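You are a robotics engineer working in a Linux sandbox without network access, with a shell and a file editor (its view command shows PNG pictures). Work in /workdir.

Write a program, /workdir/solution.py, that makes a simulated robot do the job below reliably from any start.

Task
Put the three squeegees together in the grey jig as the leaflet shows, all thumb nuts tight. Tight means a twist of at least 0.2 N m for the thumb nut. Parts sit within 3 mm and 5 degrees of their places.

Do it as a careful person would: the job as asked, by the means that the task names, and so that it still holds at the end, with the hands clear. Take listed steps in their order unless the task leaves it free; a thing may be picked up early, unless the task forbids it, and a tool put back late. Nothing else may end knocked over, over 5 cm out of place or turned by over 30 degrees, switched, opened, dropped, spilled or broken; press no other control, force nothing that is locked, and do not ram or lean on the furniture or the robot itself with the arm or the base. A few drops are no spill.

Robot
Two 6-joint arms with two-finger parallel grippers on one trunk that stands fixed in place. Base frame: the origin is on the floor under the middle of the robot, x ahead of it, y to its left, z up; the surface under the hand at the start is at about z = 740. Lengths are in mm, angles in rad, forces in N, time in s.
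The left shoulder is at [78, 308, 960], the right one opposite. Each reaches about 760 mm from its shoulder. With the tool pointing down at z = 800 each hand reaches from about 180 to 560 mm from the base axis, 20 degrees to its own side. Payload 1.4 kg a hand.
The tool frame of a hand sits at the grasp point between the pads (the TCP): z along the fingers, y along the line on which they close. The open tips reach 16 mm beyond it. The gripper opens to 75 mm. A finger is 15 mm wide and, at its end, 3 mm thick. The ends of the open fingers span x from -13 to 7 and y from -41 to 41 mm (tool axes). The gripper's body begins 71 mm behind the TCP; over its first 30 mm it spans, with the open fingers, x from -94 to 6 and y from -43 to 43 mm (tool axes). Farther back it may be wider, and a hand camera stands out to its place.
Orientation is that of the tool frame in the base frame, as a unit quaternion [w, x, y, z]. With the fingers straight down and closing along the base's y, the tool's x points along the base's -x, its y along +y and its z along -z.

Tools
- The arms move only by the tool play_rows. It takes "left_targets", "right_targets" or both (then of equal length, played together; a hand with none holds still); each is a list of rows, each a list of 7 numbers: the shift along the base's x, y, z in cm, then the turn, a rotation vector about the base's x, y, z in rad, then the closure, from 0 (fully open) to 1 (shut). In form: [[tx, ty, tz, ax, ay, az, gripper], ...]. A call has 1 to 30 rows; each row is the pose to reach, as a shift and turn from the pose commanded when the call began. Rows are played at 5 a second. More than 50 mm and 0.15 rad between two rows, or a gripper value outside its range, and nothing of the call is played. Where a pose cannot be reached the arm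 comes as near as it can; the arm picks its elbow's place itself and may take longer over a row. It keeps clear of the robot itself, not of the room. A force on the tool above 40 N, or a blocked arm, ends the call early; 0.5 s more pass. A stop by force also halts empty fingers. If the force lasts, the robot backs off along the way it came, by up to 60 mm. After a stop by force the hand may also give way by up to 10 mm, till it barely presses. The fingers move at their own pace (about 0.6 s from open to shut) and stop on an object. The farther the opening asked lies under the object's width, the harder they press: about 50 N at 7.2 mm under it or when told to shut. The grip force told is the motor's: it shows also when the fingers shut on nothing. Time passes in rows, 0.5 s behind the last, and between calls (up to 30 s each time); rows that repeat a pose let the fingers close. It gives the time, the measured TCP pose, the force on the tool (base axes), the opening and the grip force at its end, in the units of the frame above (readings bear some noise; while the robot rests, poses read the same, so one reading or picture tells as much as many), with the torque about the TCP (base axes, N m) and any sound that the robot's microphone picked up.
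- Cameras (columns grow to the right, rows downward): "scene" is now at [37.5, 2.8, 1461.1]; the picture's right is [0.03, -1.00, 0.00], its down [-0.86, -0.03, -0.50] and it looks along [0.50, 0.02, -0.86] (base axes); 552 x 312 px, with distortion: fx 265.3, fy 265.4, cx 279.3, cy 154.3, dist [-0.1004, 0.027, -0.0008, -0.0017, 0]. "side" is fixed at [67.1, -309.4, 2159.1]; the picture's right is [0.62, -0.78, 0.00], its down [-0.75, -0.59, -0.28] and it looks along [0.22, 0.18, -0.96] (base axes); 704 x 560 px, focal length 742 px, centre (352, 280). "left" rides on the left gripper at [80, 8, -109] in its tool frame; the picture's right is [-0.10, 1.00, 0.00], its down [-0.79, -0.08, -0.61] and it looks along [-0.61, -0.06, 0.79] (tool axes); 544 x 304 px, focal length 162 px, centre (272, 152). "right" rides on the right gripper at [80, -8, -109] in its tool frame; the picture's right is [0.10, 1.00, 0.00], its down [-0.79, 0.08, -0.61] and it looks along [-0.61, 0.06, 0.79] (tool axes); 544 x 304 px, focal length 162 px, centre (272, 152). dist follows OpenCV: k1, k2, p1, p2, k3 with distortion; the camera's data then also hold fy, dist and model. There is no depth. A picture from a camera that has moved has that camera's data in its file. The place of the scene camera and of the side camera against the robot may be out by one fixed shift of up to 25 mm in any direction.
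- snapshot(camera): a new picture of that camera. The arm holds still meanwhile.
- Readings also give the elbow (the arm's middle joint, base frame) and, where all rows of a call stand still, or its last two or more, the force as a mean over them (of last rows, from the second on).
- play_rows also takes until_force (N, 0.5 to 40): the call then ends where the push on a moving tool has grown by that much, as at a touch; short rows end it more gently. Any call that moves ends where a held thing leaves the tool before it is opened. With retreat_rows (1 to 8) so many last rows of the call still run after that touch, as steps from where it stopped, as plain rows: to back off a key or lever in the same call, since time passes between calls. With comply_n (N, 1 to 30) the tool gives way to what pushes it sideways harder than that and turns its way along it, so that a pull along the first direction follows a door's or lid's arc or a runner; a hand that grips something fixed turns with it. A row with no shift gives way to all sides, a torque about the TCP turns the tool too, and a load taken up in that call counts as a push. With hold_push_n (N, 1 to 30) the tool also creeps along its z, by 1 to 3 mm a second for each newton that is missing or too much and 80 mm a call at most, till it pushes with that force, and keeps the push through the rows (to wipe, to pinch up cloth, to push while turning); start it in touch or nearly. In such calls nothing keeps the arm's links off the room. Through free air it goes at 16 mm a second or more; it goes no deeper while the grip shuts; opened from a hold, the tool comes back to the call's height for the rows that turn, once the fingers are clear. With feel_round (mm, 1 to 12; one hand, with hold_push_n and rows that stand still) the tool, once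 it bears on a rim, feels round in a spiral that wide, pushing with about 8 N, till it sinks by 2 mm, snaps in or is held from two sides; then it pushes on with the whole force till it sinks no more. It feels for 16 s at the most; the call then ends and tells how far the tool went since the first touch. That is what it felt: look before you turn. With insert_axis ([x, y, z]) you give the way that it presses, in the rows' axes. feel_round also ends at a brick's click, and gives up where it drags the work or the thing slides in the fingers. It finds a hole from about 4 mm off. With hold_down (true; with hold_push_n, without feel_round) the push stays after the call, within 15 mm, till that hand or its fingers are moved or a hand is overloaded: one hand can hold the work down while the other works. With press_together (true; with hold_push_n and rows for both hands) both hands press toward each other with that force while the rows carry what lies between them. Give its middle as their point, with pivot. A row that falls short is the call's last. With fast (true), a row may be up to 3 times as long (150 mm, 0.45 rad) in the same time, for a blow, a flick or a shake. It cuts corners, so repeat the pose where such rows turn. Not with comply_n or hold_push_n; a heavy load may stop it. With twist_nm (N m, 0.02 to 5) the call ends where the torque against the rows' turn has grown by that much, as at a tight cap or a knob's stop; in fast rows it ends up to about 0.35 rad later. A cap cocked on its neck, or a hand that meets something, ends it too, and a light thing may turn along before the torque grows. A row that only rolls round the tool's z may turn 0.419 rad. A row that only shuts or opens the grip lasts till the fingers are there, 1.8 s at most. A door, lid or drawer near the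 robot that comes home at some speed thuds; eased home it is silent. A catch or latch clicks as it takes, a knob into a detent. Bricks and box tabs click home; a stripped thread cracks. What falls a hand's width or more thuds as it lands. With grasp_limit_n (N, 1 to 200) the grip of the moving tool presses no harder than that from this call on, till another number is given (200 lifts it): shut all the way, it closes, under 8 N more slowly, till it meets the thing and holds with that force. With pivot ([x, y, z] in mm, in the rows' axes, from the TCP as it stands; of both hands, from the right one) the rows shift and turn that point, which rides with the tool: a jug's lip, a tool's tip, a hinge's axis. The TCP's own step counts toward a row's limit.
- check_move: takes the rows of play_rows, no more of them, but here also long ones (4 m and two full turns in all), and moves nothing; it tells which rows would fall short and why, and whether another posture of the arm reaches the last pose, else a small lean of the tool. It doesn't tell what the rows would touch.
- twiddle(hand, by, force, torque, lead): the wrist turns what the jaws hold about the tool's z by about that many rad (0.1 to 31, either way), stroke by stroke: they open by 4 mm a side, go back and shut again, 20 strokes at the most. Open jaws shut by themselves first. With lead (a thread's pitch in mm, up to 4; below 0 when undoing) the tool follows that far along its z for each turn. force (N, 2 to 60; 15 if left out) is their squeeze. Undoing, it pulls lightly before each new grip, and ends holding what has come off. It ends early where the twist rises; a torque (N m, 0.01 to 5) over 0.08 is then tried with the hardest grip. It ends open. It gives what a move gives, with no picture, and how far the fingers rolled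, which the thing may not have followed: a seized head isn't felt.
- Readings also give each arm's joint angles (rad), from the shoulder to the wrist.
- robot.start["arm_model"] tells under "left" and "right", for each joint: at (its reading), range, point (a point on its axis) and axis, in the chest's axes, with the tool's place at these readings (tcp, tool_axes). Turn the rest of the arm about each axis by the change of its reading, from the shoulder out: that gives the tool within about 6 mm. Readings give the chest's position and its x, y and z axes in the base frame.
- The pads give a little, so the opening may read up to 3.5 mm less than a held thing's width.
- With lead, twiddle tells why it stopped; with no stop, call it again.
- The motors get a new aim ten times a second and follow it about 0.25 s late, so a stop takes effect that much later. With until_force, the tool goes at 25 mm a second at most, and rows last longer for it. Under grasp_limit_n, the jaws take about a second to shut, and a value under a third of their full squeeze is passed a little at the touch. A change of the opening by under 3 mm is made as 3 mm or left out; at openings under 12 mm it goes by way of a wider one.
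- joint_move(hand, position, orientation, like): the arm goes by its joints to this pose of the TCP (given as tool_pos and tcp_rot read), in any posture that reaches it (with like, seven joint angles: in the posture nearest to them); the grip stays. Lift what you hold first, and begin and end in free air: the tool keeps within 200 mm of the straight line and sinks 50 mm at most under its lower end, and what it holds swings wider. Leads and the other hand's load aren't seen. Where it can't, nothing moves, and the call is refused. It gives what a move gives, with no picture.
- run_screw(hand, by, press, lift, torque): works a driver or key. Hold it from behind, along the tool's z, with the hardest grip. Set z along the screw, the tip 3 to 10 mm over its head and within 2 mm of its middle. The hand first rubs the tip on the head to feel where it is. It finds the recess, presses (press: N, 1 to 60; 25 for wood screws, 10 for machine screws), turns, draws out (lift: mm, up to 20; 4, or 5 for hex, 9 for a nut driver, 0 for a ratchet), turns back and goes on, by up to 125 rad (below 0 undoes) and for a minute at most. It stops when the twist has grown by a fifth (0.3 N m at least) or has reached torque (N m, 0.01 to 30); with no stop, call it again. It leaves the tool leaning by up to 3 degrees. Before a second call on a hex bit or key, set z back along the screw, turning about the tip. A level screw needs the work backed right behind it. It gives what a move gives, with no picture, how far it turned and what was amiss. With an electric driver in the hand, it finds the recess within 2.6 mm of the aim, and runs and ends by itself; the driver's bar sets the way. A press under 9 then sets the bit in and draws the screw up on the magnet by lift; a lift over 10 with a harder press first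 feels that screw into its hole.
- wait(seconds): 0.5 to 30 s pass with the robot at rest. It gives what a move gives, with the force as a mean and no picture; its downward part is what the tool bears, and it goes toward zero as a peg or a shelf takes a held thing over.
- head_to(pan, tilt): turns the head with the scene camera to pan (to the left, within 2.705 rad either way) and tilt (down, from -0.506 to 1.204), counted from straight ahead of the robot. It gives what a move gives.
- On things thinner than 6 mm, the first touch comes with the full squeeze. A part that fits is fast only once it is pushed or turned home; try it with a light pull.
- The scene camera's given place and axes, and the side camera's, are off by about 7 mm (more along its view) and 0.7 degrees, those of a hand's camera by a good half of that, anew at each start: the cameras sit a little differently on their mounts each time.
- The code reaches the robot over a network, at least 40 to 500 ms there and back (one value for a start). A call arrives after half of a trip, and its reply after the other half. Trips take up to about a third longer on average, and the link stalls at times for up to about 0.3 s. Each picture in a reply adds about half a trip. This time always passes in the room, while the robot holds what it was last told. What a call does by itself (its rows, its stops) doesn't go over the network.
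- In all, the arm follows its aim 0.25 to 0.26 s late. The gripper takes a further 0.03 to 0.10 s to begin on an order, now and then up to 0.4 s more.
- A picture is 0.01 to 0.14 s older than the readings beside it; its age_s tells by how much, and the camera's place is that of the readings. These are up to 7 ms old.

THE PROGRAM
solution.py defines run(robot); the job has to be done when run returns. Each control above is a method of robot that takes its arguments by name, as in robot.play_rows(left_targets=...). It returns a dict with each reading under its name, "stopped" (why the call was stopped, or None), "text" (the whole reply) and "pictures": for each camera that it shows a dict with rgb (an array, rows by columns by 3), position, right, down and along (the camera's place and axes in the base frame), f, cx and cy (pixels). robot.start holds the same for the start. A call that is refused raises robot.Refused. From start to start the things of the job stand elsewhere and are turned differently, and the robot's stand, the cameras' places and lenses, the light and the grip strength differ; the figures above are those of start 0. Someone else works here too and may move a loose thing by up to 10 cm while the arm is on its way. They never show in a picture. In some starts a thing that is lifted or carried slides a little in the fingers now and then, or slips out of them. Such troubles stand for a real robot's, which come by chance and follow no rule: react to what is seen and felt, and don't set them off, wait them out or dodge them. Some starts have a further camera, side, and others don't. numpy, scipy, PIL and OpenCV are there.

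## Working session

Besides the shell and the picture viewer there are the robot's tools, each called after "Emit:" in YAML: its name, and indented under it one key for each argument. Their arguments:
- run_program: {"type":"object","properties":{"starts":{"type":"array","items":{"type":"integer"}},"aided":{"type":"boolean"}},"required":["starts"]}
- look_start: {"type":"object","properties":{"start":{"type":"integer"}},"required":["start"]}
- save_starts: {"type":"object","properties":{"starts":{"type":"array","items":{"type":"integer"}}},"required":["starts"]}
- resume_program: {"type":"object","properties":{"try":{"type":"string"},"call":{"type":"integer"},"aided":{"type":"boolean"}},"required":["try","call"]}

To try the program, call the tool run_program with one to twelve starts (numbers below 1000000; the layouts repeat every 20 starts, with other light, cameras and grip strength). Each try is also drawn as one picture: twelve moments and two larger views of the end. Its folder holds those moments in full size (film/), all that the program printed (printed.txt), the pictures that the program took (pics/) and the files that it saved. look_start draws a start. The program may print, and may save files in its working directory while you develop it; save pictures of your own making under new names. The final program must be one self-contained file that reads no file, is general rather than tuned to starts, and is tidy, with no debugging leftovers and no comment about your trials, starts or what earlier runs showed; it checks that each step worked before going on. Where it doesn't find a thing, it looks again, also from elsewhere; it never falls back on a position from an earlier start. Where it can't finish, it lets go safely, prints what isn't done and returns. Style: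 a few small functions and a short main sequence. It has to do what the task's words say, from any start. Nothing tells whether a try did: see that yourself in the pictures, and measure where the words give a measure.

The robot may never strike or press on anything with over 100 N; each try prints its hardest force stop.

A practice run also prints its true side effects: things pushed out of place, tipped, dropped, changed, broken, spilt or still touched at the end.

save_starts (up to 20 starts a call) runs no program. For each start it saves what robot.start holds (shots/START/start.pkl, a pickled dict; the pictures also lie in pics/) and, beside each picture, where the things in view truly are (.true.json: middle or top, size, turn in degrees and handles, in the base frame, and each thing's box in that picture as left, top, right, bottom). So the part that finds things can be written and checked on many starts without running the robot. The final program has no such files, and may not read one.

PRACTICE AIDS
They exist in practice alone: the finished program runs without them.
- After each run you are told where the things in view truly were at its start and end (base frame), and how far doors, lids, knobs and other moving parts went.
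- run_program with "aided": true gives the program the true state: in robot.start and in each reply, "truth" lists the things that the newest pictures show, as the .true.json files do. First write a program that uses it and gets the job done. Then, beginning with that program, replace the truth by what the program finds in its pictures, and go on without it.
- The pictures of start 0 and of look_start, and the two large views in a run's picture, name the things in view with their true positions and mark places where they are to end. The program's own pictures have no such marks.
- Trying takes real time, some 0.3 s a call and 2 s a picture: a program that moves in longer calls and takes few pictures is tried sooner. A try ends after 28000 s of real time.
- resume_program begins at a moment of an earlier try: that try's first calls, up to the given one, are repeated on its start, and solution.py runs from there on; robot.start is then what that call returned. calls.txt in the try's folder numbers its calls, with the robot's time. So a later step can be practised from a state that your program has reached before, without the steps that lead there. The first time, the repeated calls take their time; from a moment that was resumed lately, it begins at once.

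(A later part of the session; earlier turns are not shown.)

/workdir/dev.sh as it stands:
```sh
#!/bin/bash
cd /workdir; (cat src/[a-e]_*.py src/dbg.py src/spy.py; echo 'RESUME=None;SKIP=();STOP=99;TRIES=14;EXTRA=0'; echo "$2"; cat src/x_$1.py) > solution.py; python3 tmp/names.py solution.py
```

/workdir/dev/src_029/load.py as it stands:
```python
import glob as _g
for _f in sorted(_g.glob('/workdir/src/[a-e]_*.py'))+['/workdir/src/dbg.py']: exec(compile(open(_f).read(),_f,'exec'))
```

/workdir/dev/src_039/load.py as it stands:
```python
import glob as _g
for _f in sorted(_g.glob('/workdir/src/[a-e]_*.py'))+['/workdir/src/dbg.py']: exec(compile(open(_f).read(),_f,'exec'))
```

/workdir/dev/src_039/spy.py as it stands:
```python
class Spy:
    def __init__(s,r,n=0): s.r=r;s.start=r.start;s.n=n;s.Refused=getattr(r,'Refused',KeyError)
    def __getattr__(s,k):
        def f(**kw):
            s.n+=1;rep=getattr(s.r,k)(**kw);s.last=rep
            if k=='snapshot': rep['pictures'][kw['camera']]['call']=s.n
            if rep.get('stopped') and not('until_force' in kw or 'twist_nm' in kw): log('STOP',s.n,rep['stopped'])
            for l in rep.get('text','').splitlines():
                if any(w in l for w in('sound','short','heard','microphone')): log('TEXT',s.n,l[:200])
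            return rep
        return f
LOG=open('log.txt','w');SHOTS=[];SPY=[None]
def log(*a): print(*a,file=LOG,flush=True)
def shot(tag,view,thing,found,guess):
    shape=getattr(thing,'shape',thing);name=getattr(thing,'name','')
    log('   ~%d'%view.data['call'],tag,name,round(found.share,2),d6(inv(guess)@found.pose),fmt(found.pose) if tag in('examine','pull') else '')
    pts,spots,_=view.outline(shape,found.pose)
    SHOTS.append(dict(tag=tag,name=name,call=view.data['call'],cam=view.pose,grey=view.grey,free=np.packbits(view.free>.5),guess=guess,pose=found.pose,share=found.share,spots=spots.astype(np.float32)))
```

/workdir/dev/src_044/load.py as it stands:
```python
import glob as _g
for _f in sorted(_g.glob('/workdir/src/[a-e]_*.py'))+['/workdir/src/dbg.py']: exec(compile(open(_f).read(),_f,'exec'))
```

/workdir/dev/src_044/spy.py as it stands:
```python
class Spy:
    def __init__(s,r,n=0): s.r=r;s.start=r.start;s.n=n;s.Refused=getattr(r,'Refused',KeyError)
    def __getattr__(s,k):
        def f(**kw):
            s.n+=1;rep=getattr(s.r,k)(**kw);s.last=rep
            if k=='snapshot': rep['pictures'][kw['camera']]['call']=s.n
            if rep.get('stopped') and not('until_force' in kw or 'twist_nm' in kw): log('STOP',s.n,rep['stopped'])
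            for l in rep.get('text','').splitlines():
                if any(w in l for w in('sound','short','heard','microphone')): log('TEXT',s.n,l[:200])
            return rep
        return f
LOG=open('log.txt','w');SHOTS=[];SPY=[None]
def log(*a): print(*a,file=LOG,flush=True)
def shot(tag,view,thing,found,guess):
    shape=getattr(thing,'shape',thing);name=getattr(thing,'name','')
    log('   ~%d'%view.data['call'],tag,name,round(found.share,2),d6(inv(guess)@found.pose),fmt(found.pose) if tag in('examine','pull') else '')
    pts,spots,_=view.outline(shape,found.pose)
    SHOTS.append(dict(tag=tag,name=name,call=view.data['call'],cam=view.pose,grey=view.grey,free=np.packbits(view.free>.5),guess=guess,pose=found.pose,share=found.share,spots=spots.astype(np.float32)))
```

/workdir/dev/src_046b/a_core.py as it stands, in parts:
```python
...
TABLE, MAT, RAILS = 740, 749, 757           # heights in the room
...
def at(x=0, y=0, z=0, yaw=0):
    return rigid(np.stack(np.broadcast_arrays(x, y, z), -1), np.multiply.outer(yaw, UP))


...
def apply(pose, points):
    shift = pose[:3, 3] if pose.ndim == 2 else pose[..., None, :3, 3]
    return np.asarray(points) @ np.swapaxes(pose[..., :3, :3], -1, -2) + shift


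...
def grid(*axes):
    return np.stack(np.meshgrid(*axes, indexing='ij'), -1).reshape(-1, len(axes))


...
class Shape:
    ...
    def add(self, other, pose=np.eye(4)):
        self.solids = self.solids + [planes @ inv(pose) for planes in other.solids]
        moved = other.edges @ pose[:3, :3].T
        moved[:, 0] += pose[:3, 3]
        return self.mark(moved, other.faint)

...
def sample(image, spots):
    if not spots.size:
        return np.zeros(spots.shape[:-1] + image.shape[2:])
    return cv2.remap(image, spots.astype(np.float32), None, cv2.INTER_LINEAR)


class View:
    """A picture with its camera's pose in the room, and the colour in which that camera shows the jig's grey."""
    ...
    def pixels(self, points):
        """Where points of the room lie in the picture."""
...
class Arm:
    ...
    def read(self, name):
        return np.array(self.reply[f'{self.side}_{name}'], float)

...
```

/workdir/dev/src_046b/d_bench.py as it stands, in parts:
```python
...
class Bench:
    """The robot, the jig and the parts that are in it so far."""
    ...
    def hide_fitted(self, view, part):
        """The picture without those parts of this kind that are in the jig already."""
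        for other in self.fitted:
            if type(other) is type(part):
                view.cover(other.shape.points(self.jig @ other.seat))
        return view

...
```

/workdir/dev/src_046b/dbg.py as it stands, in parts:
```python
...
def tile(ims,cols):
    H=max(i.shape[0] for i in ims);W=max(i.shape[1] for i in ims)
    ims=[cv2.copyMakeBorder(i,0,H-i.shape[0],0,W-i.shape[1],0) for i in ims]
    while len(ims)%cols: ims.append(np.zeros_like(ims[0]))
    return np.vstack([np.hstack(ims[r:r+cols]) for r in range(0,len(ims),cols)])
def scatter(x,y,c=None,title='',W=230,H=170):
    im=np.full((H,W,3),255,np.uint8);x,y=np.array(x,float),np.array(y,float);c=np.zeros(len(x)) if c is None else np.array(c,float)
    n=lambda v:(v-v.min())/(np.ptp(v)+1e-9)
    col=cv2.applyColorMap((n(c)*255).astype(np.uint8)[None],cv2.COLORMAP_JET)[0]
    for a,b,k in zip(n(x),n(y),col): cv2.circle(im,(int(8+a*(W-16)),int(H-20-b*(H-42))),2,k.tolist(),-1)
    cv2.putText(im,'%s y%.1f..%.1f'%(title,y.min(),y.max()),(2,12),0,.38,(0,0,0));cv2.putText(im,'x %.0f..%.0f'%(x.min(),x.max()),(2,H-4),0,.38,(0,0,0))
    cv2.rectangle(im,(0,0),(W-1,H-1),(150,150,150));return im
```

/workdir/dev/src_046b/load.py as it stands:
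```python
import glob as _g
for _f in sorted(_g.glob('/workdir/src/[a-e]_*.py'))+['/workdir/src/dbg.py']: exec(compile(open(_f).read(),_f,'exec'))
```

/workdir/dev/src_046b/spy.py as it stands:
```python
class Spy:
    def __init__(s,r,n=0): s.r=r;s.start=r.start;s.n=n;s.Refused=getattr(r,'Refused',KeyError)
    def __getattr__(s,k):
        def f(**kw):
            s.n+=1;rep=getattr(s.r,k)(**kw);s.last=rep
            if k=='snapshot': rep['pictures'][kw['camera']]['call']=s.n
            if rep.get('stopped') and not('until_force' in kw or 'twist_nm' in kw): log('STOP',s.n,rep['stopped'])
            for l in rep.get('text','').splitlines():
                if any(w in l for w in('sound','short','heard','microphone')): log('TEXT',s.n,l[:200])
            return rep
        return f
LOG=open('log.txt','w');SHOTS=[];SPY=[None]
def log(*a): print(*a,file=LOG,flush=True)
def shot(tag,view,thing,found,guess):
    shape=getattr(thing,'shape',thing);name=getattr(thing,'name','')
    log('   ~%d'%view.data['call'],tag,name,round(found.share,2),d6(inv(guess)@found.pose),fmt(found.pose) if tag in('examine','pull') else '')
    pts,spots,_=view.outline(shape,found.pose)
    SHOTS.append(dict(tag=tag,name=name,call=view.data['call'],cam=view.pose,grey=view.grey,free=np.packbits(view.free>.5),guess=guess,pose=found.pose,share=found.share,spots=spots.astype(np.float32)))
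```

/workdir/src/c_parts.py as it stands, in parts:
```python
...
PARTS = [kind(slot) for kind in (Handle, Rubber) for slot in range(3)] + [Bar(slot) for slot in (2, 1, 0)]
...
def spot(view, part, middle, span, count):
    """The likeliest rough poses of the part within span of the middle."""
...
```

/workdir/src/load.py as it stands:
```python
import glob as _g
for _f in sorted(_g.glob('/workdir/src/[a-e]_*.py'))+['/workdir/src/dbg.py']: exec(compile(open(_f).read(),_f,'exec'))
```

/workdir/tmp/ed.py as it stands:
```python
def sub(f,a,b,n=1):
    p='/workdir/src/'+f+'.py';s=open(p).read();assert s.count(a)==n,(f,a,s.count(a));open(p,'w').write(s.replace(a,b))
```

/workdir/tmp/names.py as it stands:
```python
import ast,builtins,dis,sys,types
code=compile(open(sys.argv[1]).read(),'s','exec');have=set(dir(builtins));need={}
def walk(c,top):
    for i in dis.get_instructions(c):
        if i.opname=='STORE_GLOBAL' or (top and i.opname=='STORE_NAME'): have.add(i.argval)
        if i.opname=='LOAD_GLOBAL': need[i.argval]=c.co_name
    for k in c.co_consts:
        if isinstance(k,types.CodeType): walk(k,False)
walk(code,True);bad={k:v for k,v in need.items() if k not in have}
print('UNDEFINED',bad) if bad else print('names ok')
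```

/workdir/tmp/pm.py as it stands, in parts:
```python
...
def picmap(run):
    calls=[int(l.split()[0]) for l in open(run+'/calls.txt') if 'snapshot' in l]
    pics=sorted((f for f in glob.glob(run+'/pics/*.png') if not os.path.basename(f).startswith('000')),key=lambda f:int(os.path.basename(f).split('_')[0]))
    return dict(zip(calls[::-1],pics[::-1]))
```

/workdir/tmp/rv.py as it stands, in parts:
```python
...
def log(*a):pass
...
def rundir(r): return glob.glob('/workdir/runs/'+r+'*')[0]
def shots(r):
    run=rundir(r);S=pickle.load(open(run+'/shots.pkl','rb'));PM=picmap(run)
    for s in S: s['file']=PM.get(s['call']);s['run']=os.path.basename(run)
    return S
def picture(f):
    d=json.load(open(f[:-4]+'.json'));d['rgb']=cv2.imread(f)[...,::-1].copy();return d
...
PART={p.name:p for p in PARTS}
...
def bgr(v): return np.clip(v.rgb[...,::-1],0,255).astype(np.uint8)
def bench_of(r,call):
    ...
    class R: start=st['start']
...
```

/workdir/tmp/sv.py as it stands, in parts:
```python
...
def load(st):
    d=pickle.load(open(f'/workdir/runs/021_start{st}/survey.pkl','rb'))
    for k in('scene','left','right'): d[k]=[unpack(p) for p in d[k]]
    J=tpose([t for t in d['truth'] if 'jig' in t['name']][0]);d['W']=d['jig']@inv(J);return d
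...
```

```bash
cd /workdir; python3 tmp/rep.py 047; grep -A25 -m1 "== place long rubber" runs/047_start616/log.txt;  grep -A25 -m1 "== place long rubber" runs/047_start617/log.txt; cat tmp/rv.py tmp/sh.py
```

```text
047_start600 steps 32 stopovers 0 pulls 0 hops 0 last: withdraw
    [1048 place long right nut] the long squeegee's right nut does not sit in its place
047_start602 steps 30 stopovers 0 pulls 0 hops 0 last: withdraw
    [395 place short bar] TEXT  right hand : row  (row : the arm would meet the robot's body; short b
047_start604 steps 35 stopovers 0 pulls 0 hops 0 last: withdraw
    [1094 place long right nut] the long squeegee's right nut does not sit in its place
047_start606 steps 31 stopovers 0 pulls 0 hops 0 last: withdraw
047_start609 steps 32 stopovers 0 pulls 0 hops 0 last: withdraw
047_start610 steps 35 stopovers 0 pulls 0 hops 0 last: withdraw
    [73 fetch_jig] STOP 95 stopped in row 2 (left hand): the held thing left the tool; the com
    [73 fetch_jig] stopped in row 2 (left hand): the held thing left the tool; the commanded pose is now the measured one
047_start611 steps 33 stopovers 0 pulls 0 hops 0 last: withdraw
    [162 place long handle] STOP 226 stopped in row 4 (left hand): the held thing left the tool; the co
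    [162 place long handle] stopped in row 4 (left hand): the held thing left the tool; the commanded pose is now the measured one
047_start613 steps 39 stopovers 0 pulls 0 hops 0 last: withdraw
    [71 fetch_jig] STOP 91 stopped in row 1 (left hand): the held thing left the tool; the com
    [71 fetch_jig] stopped in row 1 (left hand): the held thing left the tool; the commanded pose is now the measured one
    [71 fetch_jig] STOP 109 stopped in row 1 (left hand): the held thing left the tool; the co
    [71 fetch_jig] stopped in row 1 (left hand): the held thing left the tool; the commanded pose is now the measured one
    [887 place medium right nut] STOP 903 stopped in row 3 (left hand): the held thing left the tool; the co
    [887 place medium right nut] stopped in row 3 (left hand): the held thing left the tool; the commanded pose is now the measured one
    [1135 place long right nut] STOP 1156 stopped in row 1 (left hand): the held thing left the tool; the c
    [1135 place long right nut] stopped in row 1 (left hand): the held thing left the tool; the commanded pose is now the measured one
    [1135 place long right nut] the long squeegee's right nut does not go into its place
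047_start614 steps 37 stopovers 0 pulls 0 hops 0 last: withdraw
    [71 fetch_jig] STOP 102 stopped in row 1 (left hand): the held thing left the tool; the co
    [71 fetch_jig] stopped in row 1 (left hand): the held thing left the tool; the commanded pose is now the measured one
    [186 place long handle] STOP 227 stopped in row 3 (left hand): the held thing left the tool; the co
    [186 place long handle] stopped in row 3 (left hand): the held thing left the tool; the commanded pose is now the measured one
    [693 place short right nut] STOP 711 stopped in row 8 (left hand): the held thing left the tool; the co
    [693 place short right nut] stopped in row 8 (left hand): the held thing left the tool; the commanded pose is now the measured one
047_start616 steps 26 stopovers 0 pulls 0 hops 0 last: withdraw
    [73 fetch_jig] STOP 99 stopped in row 1 (right hand): the held thing left the tool; the co
    [73 fetch_jig] stopped in row 1 (right hand): the held thing left the tool; the commanded pose is now the measured one
    [303 place long rubber] the long rubber is not to be found
047_start617 steps 26 stopovers 0 pulls 0 hops 0 last: withdraw
    [326 place long rubber] the long rubber is not to be found
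047_start619 steps 32 stopovers 0 pulls 0 hops 0 last: withdraw
== place long rubber t 520.2
jig (346.5 -53.3 740.0 y-87.0 t-0.1 0.0) 0.83
  beyond 3.7
TROUBLE the long rubber is not to be found
== place long rubber t 582.6
jig (346.6 -53.1 740.0 y-86.9 t-0.1 0.0) 0.86
  beyond 3.7
TROUBLE the long rubber is not to be found
== place long rubber t 637.8
jig (346.5 -53.1 740.0 y-86.9 t-0.1 0.0) 0.86
  beyond 3.7
TROUBLE the long rubber is not to be found
== place long rubber t 692.0
jig (346.5 -53.2 740.0 y-86.9 t-0.1 0.0) 0.84
  beyond 3.6
TROUBLE the long rubber is not to be found
== place long rubber t 746.3
jig (346.6 -53.1 740.0 y-86.9 t-0.1 0.0) 0.85
  beyond 3.8
TROUBLE the long rubber is not to be found
== place long rubber t 801.6
jig (346.7 -53.1 740.0 y-86.9 t-0.1 0.0) 0.84
  beyond 3.8
TROUBLE the long rubber is not to be found
== place long rubber t 858.6
jig (346.6 -53.2 740.0 y-86.9 t-0.1 0.0) 0.84
== place long rubber t 473.3
jig (389.0 -33.5 740.0 y-93.3 t0.0 -0.0) 0.77
  beyond 4.0
TROUBLE the long rubber is not to be found
== place long rubber t 531.5
jig (389.1 -33.4 740.0 y-93.3 t0.0 -0.0) 0.77
  beyond 4.1
TROUBLE the long rubber is not to be found
== place long rubber t 581.3
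jig (388.9 -33.5 740.0 y-93.3 t0.0 -0.0) 0.77
  beyond 4.0
TROUBLE the long rubber is not to be found
== place long rubber t 631.5
jig (389.0 -33.6 740.0 y-93.4 t0.0 -0.0) 0.76
  beyond 4.1
TROUBLE the long rubber is not to be found
== place long rubber t 680.3
jig (389.1 -33.5 740.0 y-93.4 t0.0 -0.0) 0.76
  beyond 4.2
TROUBLE the long rubber is not to be found
== place long rubber t 728.9
jig (388.8 -33.4 740.0 y-93.3 t0.0 -0.0) 0.77
  beyond 3.9
TROUBLE the long rubber is not to be found
== place long rubber t 781.2
jig (388.9 -33.5 740.0 y-93.3 t0.0 -0.0) 0.77
exec(open('/workdir/src/load.py').read())
sys.path.insert(0,'/workdir/tmp');from pm import picmap
def log(*a):pass
def shot(*a):pass
def rundir(r): return glob.glob('/workdir/runs/'+r+'*')[0]
def shots(r):
    run=rundir(r);S=pickle.load(open(run+'/shots.pkl','rb'));PM=picmap(run)
    for s in S: s['file']=PM.get(s['call']);s['run']=os.path.basename(run)
    return S
def picture(f):
    d=json.load(open(f[:-4]+'.json'));d['rgb']=cv2.imread(f)[...,::-1].copy();return d
def view_of(s):
    v=View(picture(s['file']),s['cam'],s['grey']);v.free=np.unpackbits(s['free'])[:v.free.size].reshape(v.free.shape).astype(np.float32);return v
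PART={p.name:p for p in PARTS}
def grey3(a): return cv2.cvtColor((np.clip(a,0,1)*255).astype(np.uint8),cv2.COLOR_GRAY2BGR)
def bgr(v): return np.clip(v.rgb[...,::-1],0,255).astype(np.uint8)
def bench_of(r,call):
    d=rundir(r);ck=max(c for c in(int(f.split('_')[-1][:-4]) for f in glob.glob(d+'/state_*.pkl')) if c<=call)
    st=pickle.load(open(d+'/state_%d.pkl'%ck,'rb'))
    class R: start=st['start']
    b=Bench(R);b.jig,b.home,b.grey=st['jig'],st['home'],st['grey'];b.fitted=[PARTS[i] for i in st['fitted']]
    for a,s,w in zip(b.arms,st['arms'],st['walls']): a.errors=s[0];a.wall=w
    PM=picmap(d);f=PM[max(c for c in PM if c<=call and 'scene' in PM[c])];b.overview=lambda pan=0:View(picture(f),grey=b.grey)
    return b
# sh.py run [filters: tag / call numbers / lo-hi] : montage of logged fits
import sys,pickle,glob,cv2,numpy as np
run=glob.glob('/workdir/runs/'+sys.argv[1]+'*')[0];S=pickle.load(open(run+'/shots.pkl','rb'));A=sys.argv[2:]
opt=dict(a.split('=') for a in A if '=' in a);A=[a for a in A if '=' not in a]
k=float(opt.get('k',2));cols=int(opt.get('c',3));crop=list(map(int,opt.get('crop','130,40,420,260').split(',')))
tags=[a for a in A if not a[0].isdigit()];calls=set()
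for a in A:
    if a[0].isdigit(): lo,hi=(a.split('-')*2)[:2];calls|=set(range(int(lo),int(hi)+1))
sel=[s for s in S if (not tags or s['tag'] in tags) and (not calls or s['call'] in calls) and opt.get('n','') in s['name']]
ims={}
sys.path.insert(0,'/workdir/tmp');from pm import picmap;PM=picmap(run)
for s in sel:
    f=[PM[s['call']]]
    if not f: continue
    if s['call'] not in ims: ims[s['call']]=[cv2.resize(cv2.imread(f[0]),None,fx=k,fy=k,interpolation=cv2.INTER_CUBIC),[],None]
    im,t,_=ims[s['call']];col=[(0,0,255),(255,0,255),(255,255,0),(255,0,0)][len(t)%4];t.append('%s %.2f'%(s['tag'],s['share']))
    if len(s['spots']): ims[s['call']][2]=s['spots'].mean(0)
    if 'raw' not in opt:
        for p in s['spots']: cv2.circle(im,tuple(np.round(((p+.5)*k-.5)*8).astype(int)),5,col,-1,cv2.LINE_AA,3)
out=[]
for c,(im,t,m) in ims.items():
    x0,y0,x1,y1=crop
    if 'r' in opt and m is not None:
        r=int(opt['r']);x0,y0=int(np.clip(m[0]-r,0,544-2*r)),int(np.clip(m[1]-r,0,304-2*r));x1,y1=x0+2*r,y0+2*r
    im=im[int(y0*k):int(y1*k),int(x0*k):int(x1*k)].copy();cv2.putText(im,'%d '%c+' '.join(t),(3,14),0,.45,(0,255,255),1);out.append(im)
H=max(i.shape[0] for i in out);W=max(i.shape[1] for i in out);out=[cv2.copyMakeBorder(i,0,H-i.shape[0],0,W-i.shape[1],0) for i in out[:int(opt.get('max',24))]]
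while len(out)%cols: out.append(out[0]*0)
cv2.imwrite('/workdir/tmp/m.png',np.vstack([np.hstack(out[r:r+cols]) for r in range(0,len(out),cols)]));print(len(out))
```

```bash
cd /workdir; cat > tmp/t_or.py <<'E'
exec(open('/workdir/tmp/rv.py').read())
ims=[]
for r,ck,p in (('047_start616',303,(638,-353,764)),('047_start617',326,(651,-297,764))):
    b=bench_of(r,ck+12);PM=picmap(rundir(r));print(r,b.grey)
    st=pickle.load(open(rundir(r)+'/state_%d.pkl'%ck,'rb'));print([a[1] for a in st['arms']])
    for c in [c for c in sorted(PM) if ck<c<ck+32]:
        f=PM[c];v=View(picture(f),grey=b.grey if 'scene' in f else st['arms']['right' in f][1]);px=v.pixels(np.array([p],float))[0]
        if 5<px[0]<540 and 5<px[1]<300:
            x,y=px.astype(int);patch=v.rgb[max(y-12,0):y+12,max(x-12,0):x+12].reshape(-1,3);k=np.argsort(patch[:,0]-patch[:,2])[-12:];col=np.median(patch[k],0)
            l=np.log((col+8)/(v.grey+8));print(c,os.path.basename(f),px,col,np.round([l[0]-l[1],l[2]-l[1],l[1]],2))
            if len(ims)<(2 if r[-1]=='6' else 4) and (len(ims)%2==0 or 'right' in f and px[1]>60): ims.append(bgr(v))
cv2.imwrite('tmp/m.png',tile(ims,2))
E
python3 tmp/t_or.py
```

```text
047_start616 [213.15 202.34 192.  ]
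[array([235.67, 236.46, 236.02], dtype=float32), array([224.57, 217.62, 208.29], dtype=float32)]
306 344_scene.png [375.31 120.57] [255. 182.  90.] [ 0.28 -0.61 -0.1 ]
308 346_scene.png [375.31 120.57] [255. 182.  91.] [ 0.28 -0.6  -0.1 ]
310 348_scene.png [483.82 190.18] [255.  189.   93.5] [ 0.24 -0.61 -0.07]
312 350_scene.png [263.71 103.11] [255.  177.   87.5] [ 0.3  -0.61 -0.13]
314 352_left.png [231.85 223.15] [244.5 214.5 167. ] [ 0.13 -0.24 -0.09]
316 354_left.png [ 61.87 185.84] [235.  202.5 152. ] [ 0.15 -0.27 -0.15]
323 361_right.png [35.83 96.45] [255. 211. 117.] [ 0.15 -0.52 -0.03]
325 364_right.png [198.76 123.49] [255. 207. 115.] [ 0.17 -0.52 -0.05]
327 366_right.png [311.47 128.97] [228.  164.5  88. ] [ 0.28 -0.54 -0.27]
329 368_right.png [310.05 198.24] [255. 213. 118.] [ 0.14 -0.52 -0.02]
332 371_scene.png [375.01 120.48] [255. 181.  89.] [ 0.28 -0.62 -0.11]
334 373_scene.png [375.01 120.48] [255.  182.5  91. ] [ 0.27 -0.6  -0.1 ]
047_start617 [206.82 180.09 162.98]
[array([222.94, 203.08, 186.43], dtype=float32), array([191.89, 175.37, 154.84], dtype=float32)]
329 366_scene.png [348.71 122.49] [254.5 161.   75. ] [ 0.31 -0.62 -0.11]
331 368_scene.png [348.71 122.49] [255. 162.  76.] [ 0.3  -0.61 -0.1 ]
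333 370_scene.png [442.3  175.79] [255. 164.  76.] [ 0.29 -0.62 -0.09]
335 372_scene.png [253.44 113.  ] [255.  163.   76.5] [ 0.3  -0.61 -0.1 ]
337 374_left.png [261.49 212.26] [252.5 192.  118.5] [ 0.17 -0.38 -0.05]
339 376_left.png [108.9  167.18] [248.5 189.5 112. ] [ 0.17 -0.42 -0.07]
346 383_right.png [ 51.06 112.69] [254. 188.  99.] [ 0.2  -0.49  0.07]
348 386_right.png [226.08 144.24] [233.5 167.5  86.5] [ 0.23 -0.5  -0.04]
350 388_right.png [348.15 138.44] [254.5 189.   98. ] [ 0.2  -0.5   0.07]
352 390_right.png [349.55 211.  ] [119.5 105.   90. ] [ 0.03 -0.02 -0.48]
355 393_scene.png [348.83 122.56] [255. 163.  76.] [ 0.3  -0.62 -0.1 ]
357 395_scene.png [348.83 122.56] [255. 163.  76.] [ 0.3  -0.62 -0.1 ]
```

View /workdir/tmp/m.png

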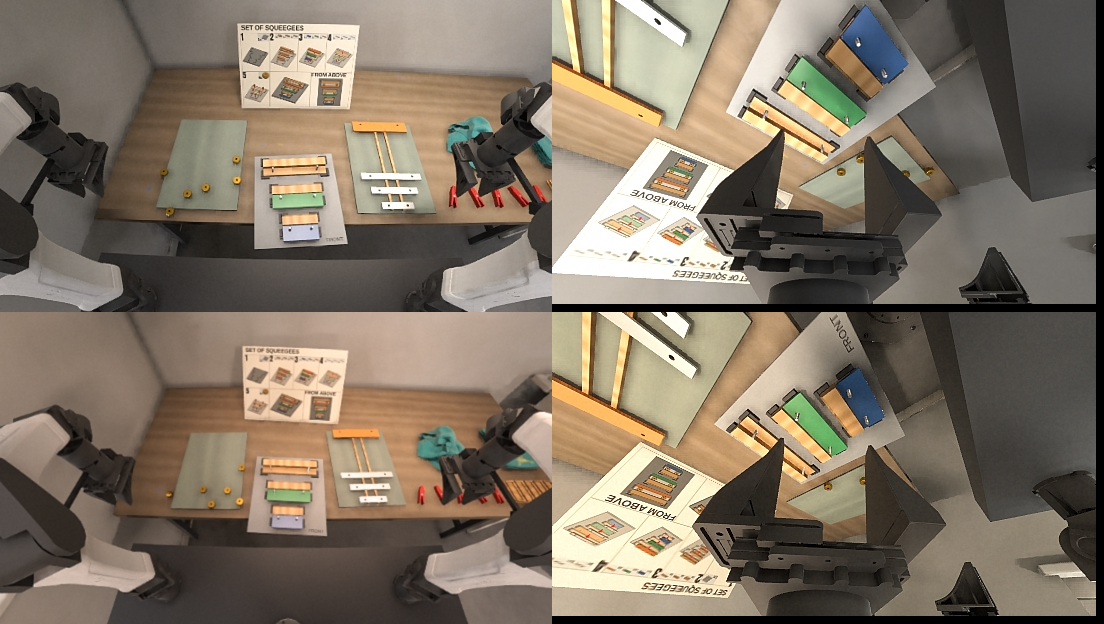

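```bash
cd /workdir; ls shots | wc -l; ls shots | sort -n | tr '\n' ' '; ls shots/0 shots/0/pics; ls tmp/*.py | tr '\n' ' '; cat tmp/lay.py; cat tmp/pm.py
```

```text
40
0 1 2 3 4 5 6 7 8 9 10 11 12 13 14 15 16 17 18 19 20 21 22 23 24 25 26 27 28 29 30 31 32 33 34 35 36 37 38 39 shots/0:
pics
start.pkl

shots/0/pics:
000_left.json
000_left.png
000_left.true.json
000_right.json
000_right.png
000_right.true.json
000_scene.json
000_scene.png
000_scene.true.json
000_side.json
000_side.png
000_side.true.json
tmp/a1.py tmp/ba.py tmp/ba2.py tmp/ba3.py tmp/e1.py tmp/e2.py tmp/e3.py tmp/e4.py tmp/e5.py tmp/ed.py tmp/exp1.py tmp/exp2.py tmp/exp3.py tmp/f1.py tmp/fing.py tmp/fing2.py tmp/ins.py tmp/kin0.py tmp/km.py tmp/lay.py tmp/mont.py tmp/names.py tmp/nut2.py tmp/pm.py tmp/rect.py tmp/rep.py tmp/rv.py tmp/sh.py tmp/sv.py tmp/t1.py tmp/t_b.py tmp/t_body.py tmp/t_body2.py tmp/t_body3.py tmp/t_body4.py tmp/t_cap.py tmp/t_col.py tmp/t_coll.py tmp/t_det.py tmp/t_down.py tmp/t_down2.py tmp/t_ex.py tmp/t_feas.py tmp/t_feas2.py tmp/t_free.py tmp/t_h.py tmp/t_held.py tmp/t_held2.py tmp/t_held3.py tmp/t_held4.py tmp/t_hgrip.py tmp/t_hold.py tmp/t_ik.py tmp/t_jig.py tmp/t_jig2.py tmp/t_marg.py tmp/t_mat.py tmp/t_n.py tmp/t_n1.py tmp/t_n2.py tmp/t_n3.py tmp/t_nut.py tmp/t_nut2.py tmp/t_nutreach.py tmp/t_nuts.py tmp/t_or.py tmp/t_pickz.py tmp/t_plan5.py tmp/t_reach.py tmp/t_res.py tmp/t_res2.py tmp/t_res3.py tmp/t_res4.py tmp/t_right.py tmp/t_right2.py tmp/t_right3.py tmp/t_seated.py tmp/t_sim.py tmp/t_slide.py tmp/t_slip.py tmp/t_sv.py tmp/t_trav.py tmp/t_wall.py tmp/t_wall2.py tmp/tab.py tmp/z.py import json,glob
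def layout(k):
    T={}
    for s in (k,k+20):
      for f in sorted(glob.glob('/workdir/shots/%d/pics/*.true.json'%s)):
        for t in json.load(open(f))['things']:
            key=(t['name'],)+((round(t['centre'][0]/12),round(t['centre'][1]/12)) if 'nut' in t['name'] else ())
            if s==k: T.setdefault(key,t)
    return list(T.values())
import glob,os
def picmap(run):
    calls=[int(l.split()[0]) for l in open(run+'/calls.txt') if 'snapshot' in l]
    pics=sorted((f for f in glob.glob(run+'/pics/*.png') if not os.path.basename(f).startswith('000')),key=lambda f:int(os.path.basename(f).split('_')[0]))
    return dict(zip(calls[::-1],pics[::-1]))
```

Emit:
save_starts:
  starts: [2000,2001,2002,2003,2004,2005,2006,2007,2008,2009,2010,2011,2012,2013,2014,2015,2016,2017,2018,2019]

```text
shots/2000: start.pkl, pics/000_scene.true.json, pics/000_right.true.json, pics/000_left.true.json, pics/000_side.true.json
shots/2001: start.pkl, pics/000_scene.true.json, pics/000_right.true.json, pics/000_left.true.json, pics/000_side.true.json
shots/2002: start.pkl, pics/000_scene.true.json, pics/000_right.true.json, pics/000_left.true.json, pics/000_side.true.json
shots/2003: start.pkl, pics/000_scene.true.json, pics/000_right.true.json, pics/000_left.true.json, pics/000_side.true.json
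shots/2004: start.pkl, pics/000_scene.true.json, pics/000_right.true.json, pics/000_left.true.json, pics/000_side.true.json
shots/2005: start.pkl, pics/000_scene.true.json, pics/000_right.true.json, pics/000_left.true.json, pics/000_side.true.json
shots/2006: start.pkl, pics/000_scene.true.json, pics/000_right.true.json, pics/000_left.true.json, pics/000_side.true.json
shots/2007: start.pkl, pics/000_scene.true.json, pics/000_right.true.json, pics/000_left.true.json, pics/000_side.true.json
shots/2008: start.pkl, pics/000_scene.true.json, pics/000_right.true.json, pics/000_left.true.json, pics/000_side.true.json
shots/2009: start.pkl, pics/000_scene.true.json, pics/000_right.true.json, pics/000_left.true.json, pics/000_side.true.json
shots/2010: start.pkl, pics/000_scene.true.json, pics/000_right.true.json, pics/000_left.true.json, pics/000_side.true.json
shots/2011: start.pkl, pics/000_scene.true.json, pics/000_right.true.json, pics/000_left.true.json, pics/000_side.true.json
shots/2012: start.pkl, pics/000_scene.true.json, pics/000_right.true.json, pics/000_left.true.json, pics/000_side.true.json
shots/2013: start.pkl, pics/000_scene.true.json, pics/000_right.true.json, pics/000_left.true.json, pics/000_side.true.json
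shots/2014: start.pkl, pics/000_scene.true.json, pics/000_right.true.json, pics/000_left.true.json, pics/000_side.true.json
shots/2015: start.pkl, pics/000_scene.true.json, pics/000_right.true.json, pics/000_left.true.json, pics/000_side.true.json
shots/2016: start.pkl, pics/000_scene.true.json, pics/000_right.true.json, pics/000_left.true.json, pics/000_side.true.json
shots/2017: start.pkl, pics/000_scene.true.json, pics/000_right.true.json, pics/000_left.true.json, pics/000_side.true.json
shots/2018: start.pkl, pics/000_scene.true.json, pics/000_right.true.json, pics/000_left.true.json, pics/000_side.true.json
shots/2019: start.pkl, pics/000_scene.true.json, pics/000_right.true.json, pics/000_left.true.json, pics/000_side.true.json
```

```bash
cd /workdir; cat > tmp/t_spotdata.py <<'E'
# collects (part, scene picture, grey, true pose, fitted, jig) from runs
exec(open('/workdir/tmp/rv.py').read())
D=[];seen=set()
for d in sorted(glob.glob('runs/0[234]*'),reverse=True):
    if not os.path.exists(d+'/shots.pkl'):continue
    try: S=pickle.load(open(d+'/shots.pkl','rb'))
    except Exception: continue
    PM=picmap(d);cks=sorted(int(f.split('_')[-1][:-4]) for f in glob.glob(d+'/state_*.pkl'))
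    for ck,nx in zip(cks,cks[1:]+[9999]):
        st=pickle.load(open(d+'/state_%d.pkl'%ck,'rb'))
        ex=[s for s in S if s['tag']=='examine' and ck<s['call']<nx and s['name'] in PART]
        pk=[s for s in S if s['tag']=='pick' and ck<s['call']<nx and s['name'] in PART]
        if d[-3:] in('616','617') and nx==9999: name='long rubber';pose=at(*{'616':(638-20,-353-8),'617':(651+11,-297-26)}[d[-3:]],RAILS,-np.pi/2)
        elif pk: name,pose=pk[0]['name'],pk[0]['pose']
        else: continue
        sc=[c for c in sorted(PM) if c>ck and 'scene' in PM[c]]
        if not sc or (d[-8:],name) in seen: continue
        seen.add((d[-8:],name))
        D.append(dict(run=d[5:],name=name,file=PM[sc[0]],grey=st['grey'],pose=pose,fitted=st['fitted'],jig=st['jig']))
pickle.dump(D,open('tmp/spot.pkl','wb'));print(len(D),len({d['run'][-8:] for d in D}))
import collections
C=collections.defaultdict(list)
for d in D:
    p=PART[d['name']]
    if isinstance(p,Nut):continue
    v=View(picture(d['file']),grey=d['grey']);x,y,z=p.size/2
    px=v.pixels(apply(d['pose'],grid(np.linspace(-x+12,x-12,9),[-3,0,3],[2*z])))
    col=np.median(sample(v.rgb,px[None])[0],0);l=np.log((col+8)/(v.grey+8));C[p.name if 'rubber' in p.name else p.name.split()[1]].append([l[0]-l[1],l[2]-l[1],l[1],col.max()])
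ims=[]
for k,c in C.items():
    c=np.array(c);print(k,len(c));print(np.percentile(c,[0,5,50,95,100],axis=0).T)
    ims+=[scatter(c[:,0],c[:,1],c[:,3],k+' bg/rg'),scatter(c[:,2],c[:,1],c[:,3],'bg/g')]
cv2.imwrite('tmp/m.png',tile(ims,4))
E
python3 tmp/t_spotdata.py
```

```text
559 42
handle 120
[[ -0.05   0.2    0.24   0.28   0.33]
 [ -0.5   -0.42  -0.37  -0.32  -0.08]
 [ -0.73  -0.49  -0.29  -0.15  -0.1 ]
 [ 92.2  123.33 158.34 201.15 222.7 ]]
short rubber 41
[[ -0.47  -0.47  -0.44  -0.39  -0.35]
 [  0.38   0.38   0.4    0.42   0.43]
 [ -0.35  -0.33  -0.3   -0.27  -0.26]
 [137.82 148.22 170.22 213.93 216.92]]
medium rubber 41
[[ -0.66  -0.65  -0.63  -0.6   -0.48]
 [ -0.45  -0.45  -0.43  -0.4   -0.38]
 [ -0.05  -0.03   0.01   0.04   0.05]
 [137.02 143.06 162.3  194.01 204.98]]
long rubber 35
[[  0.27   0.31   0.46   0.49   0.5 ]
 [ -0.93  -0.92  -0.89  -0.61  -0.6 ]
 [ -0.15  -0.14  -0.11  -0.09  -0.08]
 [212.78 214.56 236.42 254.59 254.84]]
bar 111
[[ -0.1   -0.06  -0.01   0.01   0.02]
 [ -0.02  -0.01   0.01   0.05   0.06]
 [  0.2    0.24   0.37   0.46   0.52]
 [189.93 209.78 247.7  255.   255.  ]]
```

View /workdir/tmp/m.png

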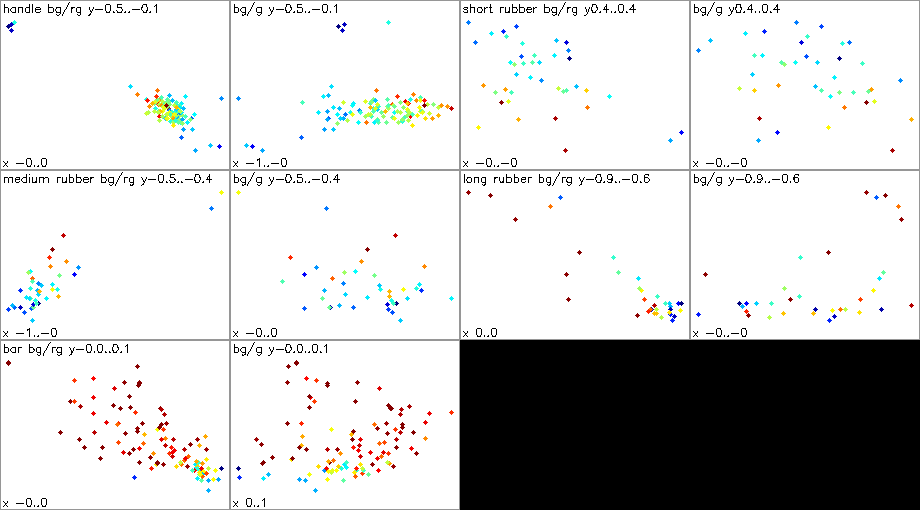

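```bash
cd /workdir/tmp; python3 - <<'E'
from ed import sub
sub('c_parts','(.45, -.85, -.1))[slot]','(.39, -.76, -.1))[slot]')
E
cd ..; cat > tmp/t_spot.py <<'E'
exec(open('/workdir/tmp/rv.py').read())
import collections
D=pickle.load(open('tmp/spot.pkl','rb'));R=collections.defaultdict(list)
m0=match;last=[]
def match(*a,**k):
    last[:]=list(m0(*a,**k));return last
class B: pass
for d in D:
    p=PART[d['name']];v=View(picture(d['file']),grey=d['grey']);b=B();b.jig=d['jig'];b.fitted=[PARTS[i] for i in d['fitted']]
    Bench.hide_fitted(b,v,p);spot(v,p,np.array([450,0,MAT]),(310,660),3)
    hit=[(i,s) for i,(q,s) in enumerate(last) if norm((q-d['pose'])[:2,3])<35];other=[s for q,s in last if norm((q-d['pose'])[:2,3])>=60]
    R[p.name if 'nut' not in p.name else 'nut'].append((hit[0][1] if hit else 0,max(other,default=0),d['run']))
for k,r in R.items():
    r.sort();print(k,len(r),'low',[(round(float(a),2),round(float(b),2),c[:3]+c[-4:]) for a,b,c in r[:5]],'median %.2f'%r[len(r)//2][0],'false max %.2f'%max(x[1] for x in r))
E
timeout 570 python3 tmp/t_spot.py
```

```text
short handle 42 low [(0.0, 0.72, '043t318'), (0.0, 0.75, '043t311'), (0.0, 0.78, '044t408'), (0.0, 0.79, '044t416'), (0.65, 0.52, '044t400')] median 0.75 false max 0.79
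medium handle 42 low [(0.0, 0.51, '043t313'), (0.59, 0.66, '046t507'), (0.73, 0.43, '044t410'), (0.73, 0.58, '044t408'), (0.73, 0.5, '047t616')] median 0.78 false max 0.66
long handle 36 low [(0.47, 0.32, '044t400'), (0.48, 0.0, '046t503'), (0.52, 0.0, '046t502'), (0.53, 0.38, '047t617'), (0.53, 0.0, '047t611')] median 0.61 false max 0.45
short rubber 41 low [(0.79, 0.0, '046t501'), (0.81, 0.0, '047t602'), (0.82, 0.0, '046t502'), (0.85, 0.0, '046t518'), (0.85, 0.0, '047t606')] median 0.89 false max 0.00
medium rubber 41 low [(0.81, 0.0, '046t501'), (0.83, 0.0, '046t508'), (0.84, 0.0, '047t606'), (0.84, 0.0, '047t617'), (0.84, 0.0, '046t509')] median 0.88 false max 0.00
long rubber 35 low [(0.42, 0.0, '047t616'), (0.43, 0.0, '047t617'), (0.64, 0.0, '044t400'), (0.72, 0.0, '047t613'), (0.72, 0.0, '047t619')] median 0.81 false max 0.00
long bar 33 low [(0.78, 0.0, '044t400'), (0.8, 0.0, '044t410'), (0.8, 0.0, '046t507'), (0.8, 0.0, '047t604'), (0.81, 0.0, '047t614')] median 0.86 false max 0.00
medium bar 39 low [(0.67, 0.53, '043t303'), (0.79, 0.67, '043t318'), (0.82, 0.0, '044t400'), (0.83, 0.0, '047t604'), (0.85, 0.0, '046t507')] median 0.90 false max 0.72
short bar 39 low [(0.63, 0.65, '046t508'), (0.7, 0.68, '043t303'), (0.79, 0.5, '047t619'), (0.81, 0.49, '044t419'), (0.83, 0.57, '044t408')] median 0.92 false max 0.71
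nut 211 low [(0.24, 0.12, '046t509'), (0.29, 0.09, '046t508'), (0.34, 0.07, '047t606'), (0.35, 0.06, '046t518'), (0.41, 0.05, '046t517')] median 0.67 false max 0.81
```

```bash
cd /workdir/tmp; python3 - <<'E'
from ed import sub
sub('c_parts','tolerance, width = (.13, .2, .5), 42','tolerance, width = (.17, .23, .5), 42')
E
cd ..; sed -i "s/^for d in D:/for d in [d for d in D if sys.argv[1] in d['name']]:/" tmp/t_spot.py; python3 tmp/t_spot.py rubber; grep -B3 -A3 "would meet" runs/047_start602/log.txt | cut -c1-330; grep -B22 -A25 "does not sit" runs/047_start600/log.txt | cut -c1-170
```

```text
short rubber 41 low [(0.83, 0.0, '046t501'), (0.85, 0.0, '044t400'), (0.85, 0.0, '047t606'), (0.86, 0.0, '047t617'), (0.86, 0.0, '046t518')] median 0.88 false max 0.00
medium rubber 41 low [(0.85, 0.0, '044t400'), (0.85, 0.0, '046t501'), (0.85, 0.0, '047t617'), (0.86, 0.0, '047t606'), (0.86, 0.0, '046t508')] median 0.88 false max 0.00
long rubber 35 low [(0.55, 0.0, '047t617'), (0.56, 0.0, '047t616'), (0.67, 0.0, '044t400'), (0.74, 0.0, '047t619'), (0.75, 0.0, '044t410')] median 0.79 false max 0.00
  spotted (232.0 -196.0 749.0 y90.0 t0.0 0.0)
   ~403 examine short bar 0.97 [-1.1 4.7 7.5 | -1.7 -1.1 0.5] (227.3 -197.1 756.5 y90.6 t-1.7 -1.1)
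 plan short bar right 22 (227.3 -199.1 771.5 y90.6 t-0.0 -0.0) (271.4 85.3 771.2 y-91.4 t-0.1 -0.0) (271.4 83.3 786.2 y88.6 t0.1 0.0) 0.08
TEXT 404 right hand out of reach, approached as far as the arm can: row 15 (row 15: the arm would meet the robot's body; short by 8.0 mm and 0.0 rad)
   ~405 pick short bar 0.9 [-1.1 -0.2 0.0 | -0.1 0.3 -0.5] 
   settled 3 [0.34 0.18 2.16]
   ~409 pick short bar 0.91 [0.3 0.2 0.0 | 0.0 0.1 -0.1] 
   settled 2 [-0.5  -0.27 -0.13]
   ~1091 pick long squeegee's right nut 0.62 [0.8 -0.1 -3.5 | 0.0 0.0 -0.0] 
  lowered [-0.1 -0.8 1.2 | 0.1 0.0 0.1] [-0.2  0.3 -0.1] False
  gripped 24.8
   ~1096 hold long squeegee's right nut 0.72 [1.4 -0.3 0.0 | 0.0 -0.0 0.0] 
   ~1096 jig  0.63 [-0.4 -2.4 -0.4 | 0.1 -0.2 0.1] 
   ~1096 seat  0.54 [0.5 0.8 -0.1 | 0.0 0.0 -0.0] 
   settled 1 [-0.32  0.13  0.57]
  lowered [-1.9 -0.4 5.9 | 0.2 0.3 -0.1] [1.2 0.2 0.4] True
  felt 14.1
   ~1102 hold long squeegee's right nut 0.69 [-0.0 -0.1 0.0 | 0.0 -0.0 0.0] 
   ~1102 jig  0.6 [1.3 1.4 1.9 | -0.3 -0.3 -0.2] 
   ~1102 seat  0.47 [0.2 0.4 0.2 | -0.0 0.0 -0.2] 
   settled 3 [-1.01 -1.06 -1.18]
  lowered [-0.6 -0.9 1.1 | -0.0 0.3 -0.1] [-3.3 -1.9  0.2] False
   ~1108 hold long squeegee's right nut 0.52 [-0.6 0.2 0.0 | -0.0 -0.0 -0.0] 
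   ~1108 jig  0.61 [-0.0 -1.1 -1.6 | -0.1 0.3 0.1] 
   ~1108 seat  0.48 [0.0 0.7 -0.0 | 0.0 0.0 -0.0] 
  down 0.48 6.5 [-0.4 -0.3 6.5 | -0.2 0.1 -0.3]
   ~1112 jig  0.62 [0.6 0.8 0.2 | 0.1 -0.0 -0.0] 
   ~1112 seat  0.51 [-0.0 0.8 -0.1 | 0.0 -0.0 -0.0] 
   ~1112 seated long squeegee's right nut 0.7 [-0.1 -0.8 9.5 | 0.1 -1.3 0.0] 
TROUBLE the long squeegee's right nut does not sit in its place
== place long squeegee's right nut t 2100.7
jig (381.2 -51.3 740.0 y-87.7 t-0.0 0.0) 0.8
  beyond 5.8
  spotted (468.9 -118.0 775.9 y-27.8 t-0.0 0.1)
   ~1117 examine long squeegee's right nut 0.23 [-1.4 -0.4 9.0 | -0.0 -0.1 27.8] (467.5 -117.6 784.9 y0.0 t0.0 0.0)
   ~1119 examine long squeegee's right nut 0.24 [-1.4 -0.4 9.0 | -0.0 -0.1 27.8] (467.5 -117.6 784.9 y0.0 t0.0 0.0)
   ~1121 jig  0.6 [0.9 -0.2 0.3 | 0.7 -0.6 -0.2] 
   ~1121 seat  0.53 [-0.5 0.8 0.0 | 0.0 0.0 -0.0] 
   ~1121 seated long squeegee's right nut 0.72 [-0.4 -0.1 4.4 | -0.1 0.1 0.0] 
CHECKPOINT 1122
== tighten long squeegee's right nut t 2127.3
   ~1124 jig  0.6 [-1.1 0.4 -1.0 | 0.1 0.6 0.0] 
   ~1124 seat  0.56 [-0.4 0.6 -0.2 | 0.0 -0.0 0.0] 
   ~1126 jig  0.57 [-0.2 -0.1 -0.5 | 0.3 -0.1 0.1] 
   ~1126 seat  0.55 [-0.3 0.4 -0.3 | -0.0 -0.0 -0.1] 
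  lowered [0.5 -0.9 0.6 | 0.1 -0.0 -0.0] [ 0.  -0.1  0.6] False
  gripped 24.8
  stroke 31 30 0.0 0.05 [0.3 0.5 0.1] False
  gripped 24.5
  stroke 31 30 -0.01 0.01 [-0.3 -0.7  5.1] False
  gripped 24.5
  stroke 31 30 0.02 0.04 [-0.1 -0.8  1.3] False
  gripped 24.8
  stroke 31 30 0.02 0.07 [-0.5  0.1 -0.8] False
  gripped 25.2
```

View /workdir/runs/047_start606/film.png

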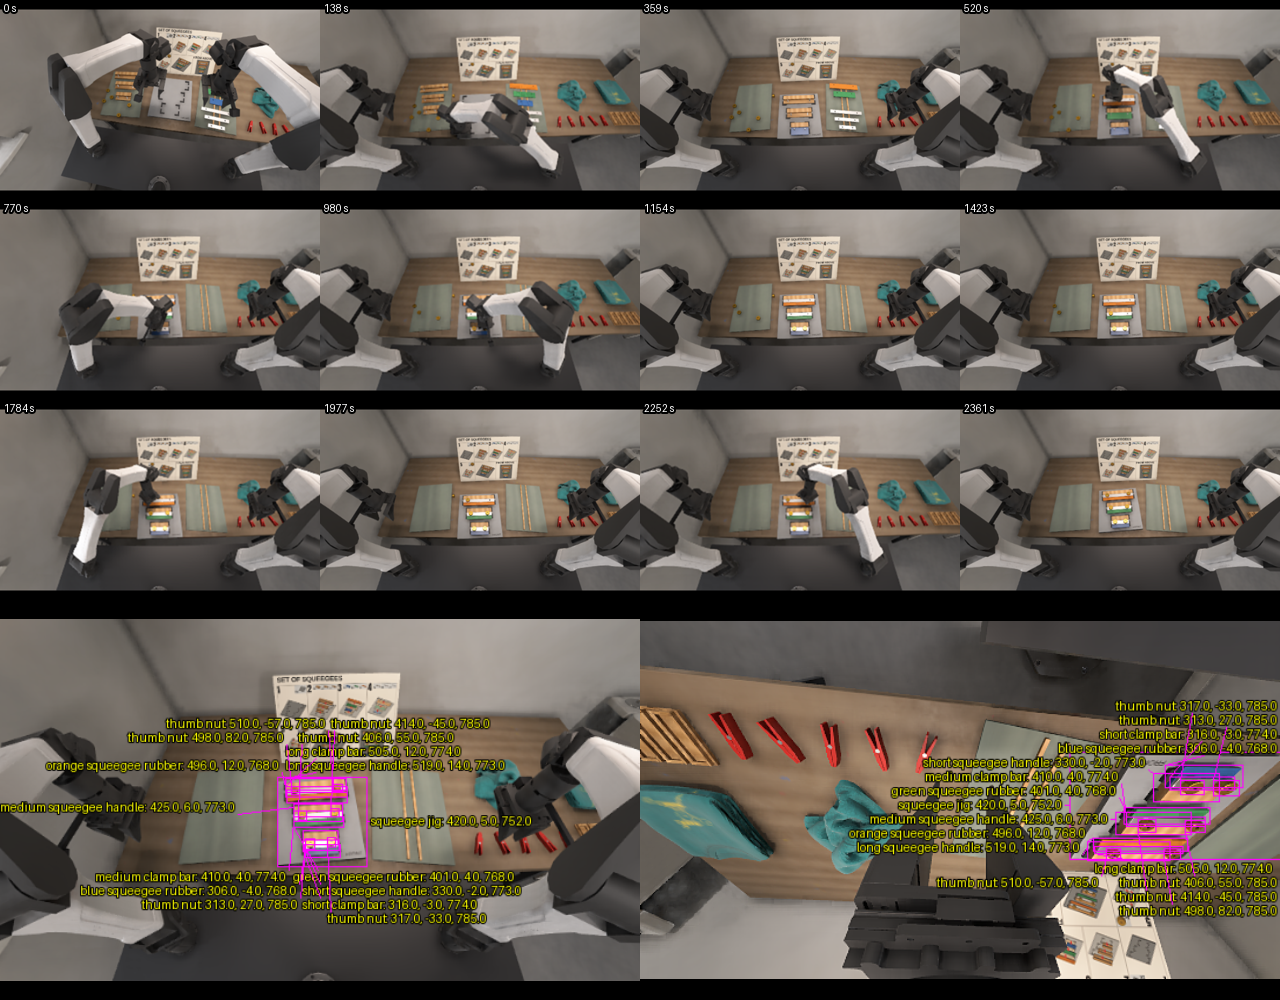

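View /workdir/start0/pics/000_scene.png

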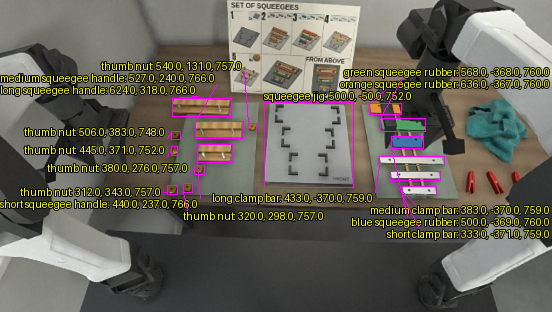

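```bash
cd /workdir; ./dev.sh dev; df -h /workdir | tail -1; du -sh runs
```

```text
names ok
/dev/vda        252G  8.7G   73G  11% /
7.0G	runs
```

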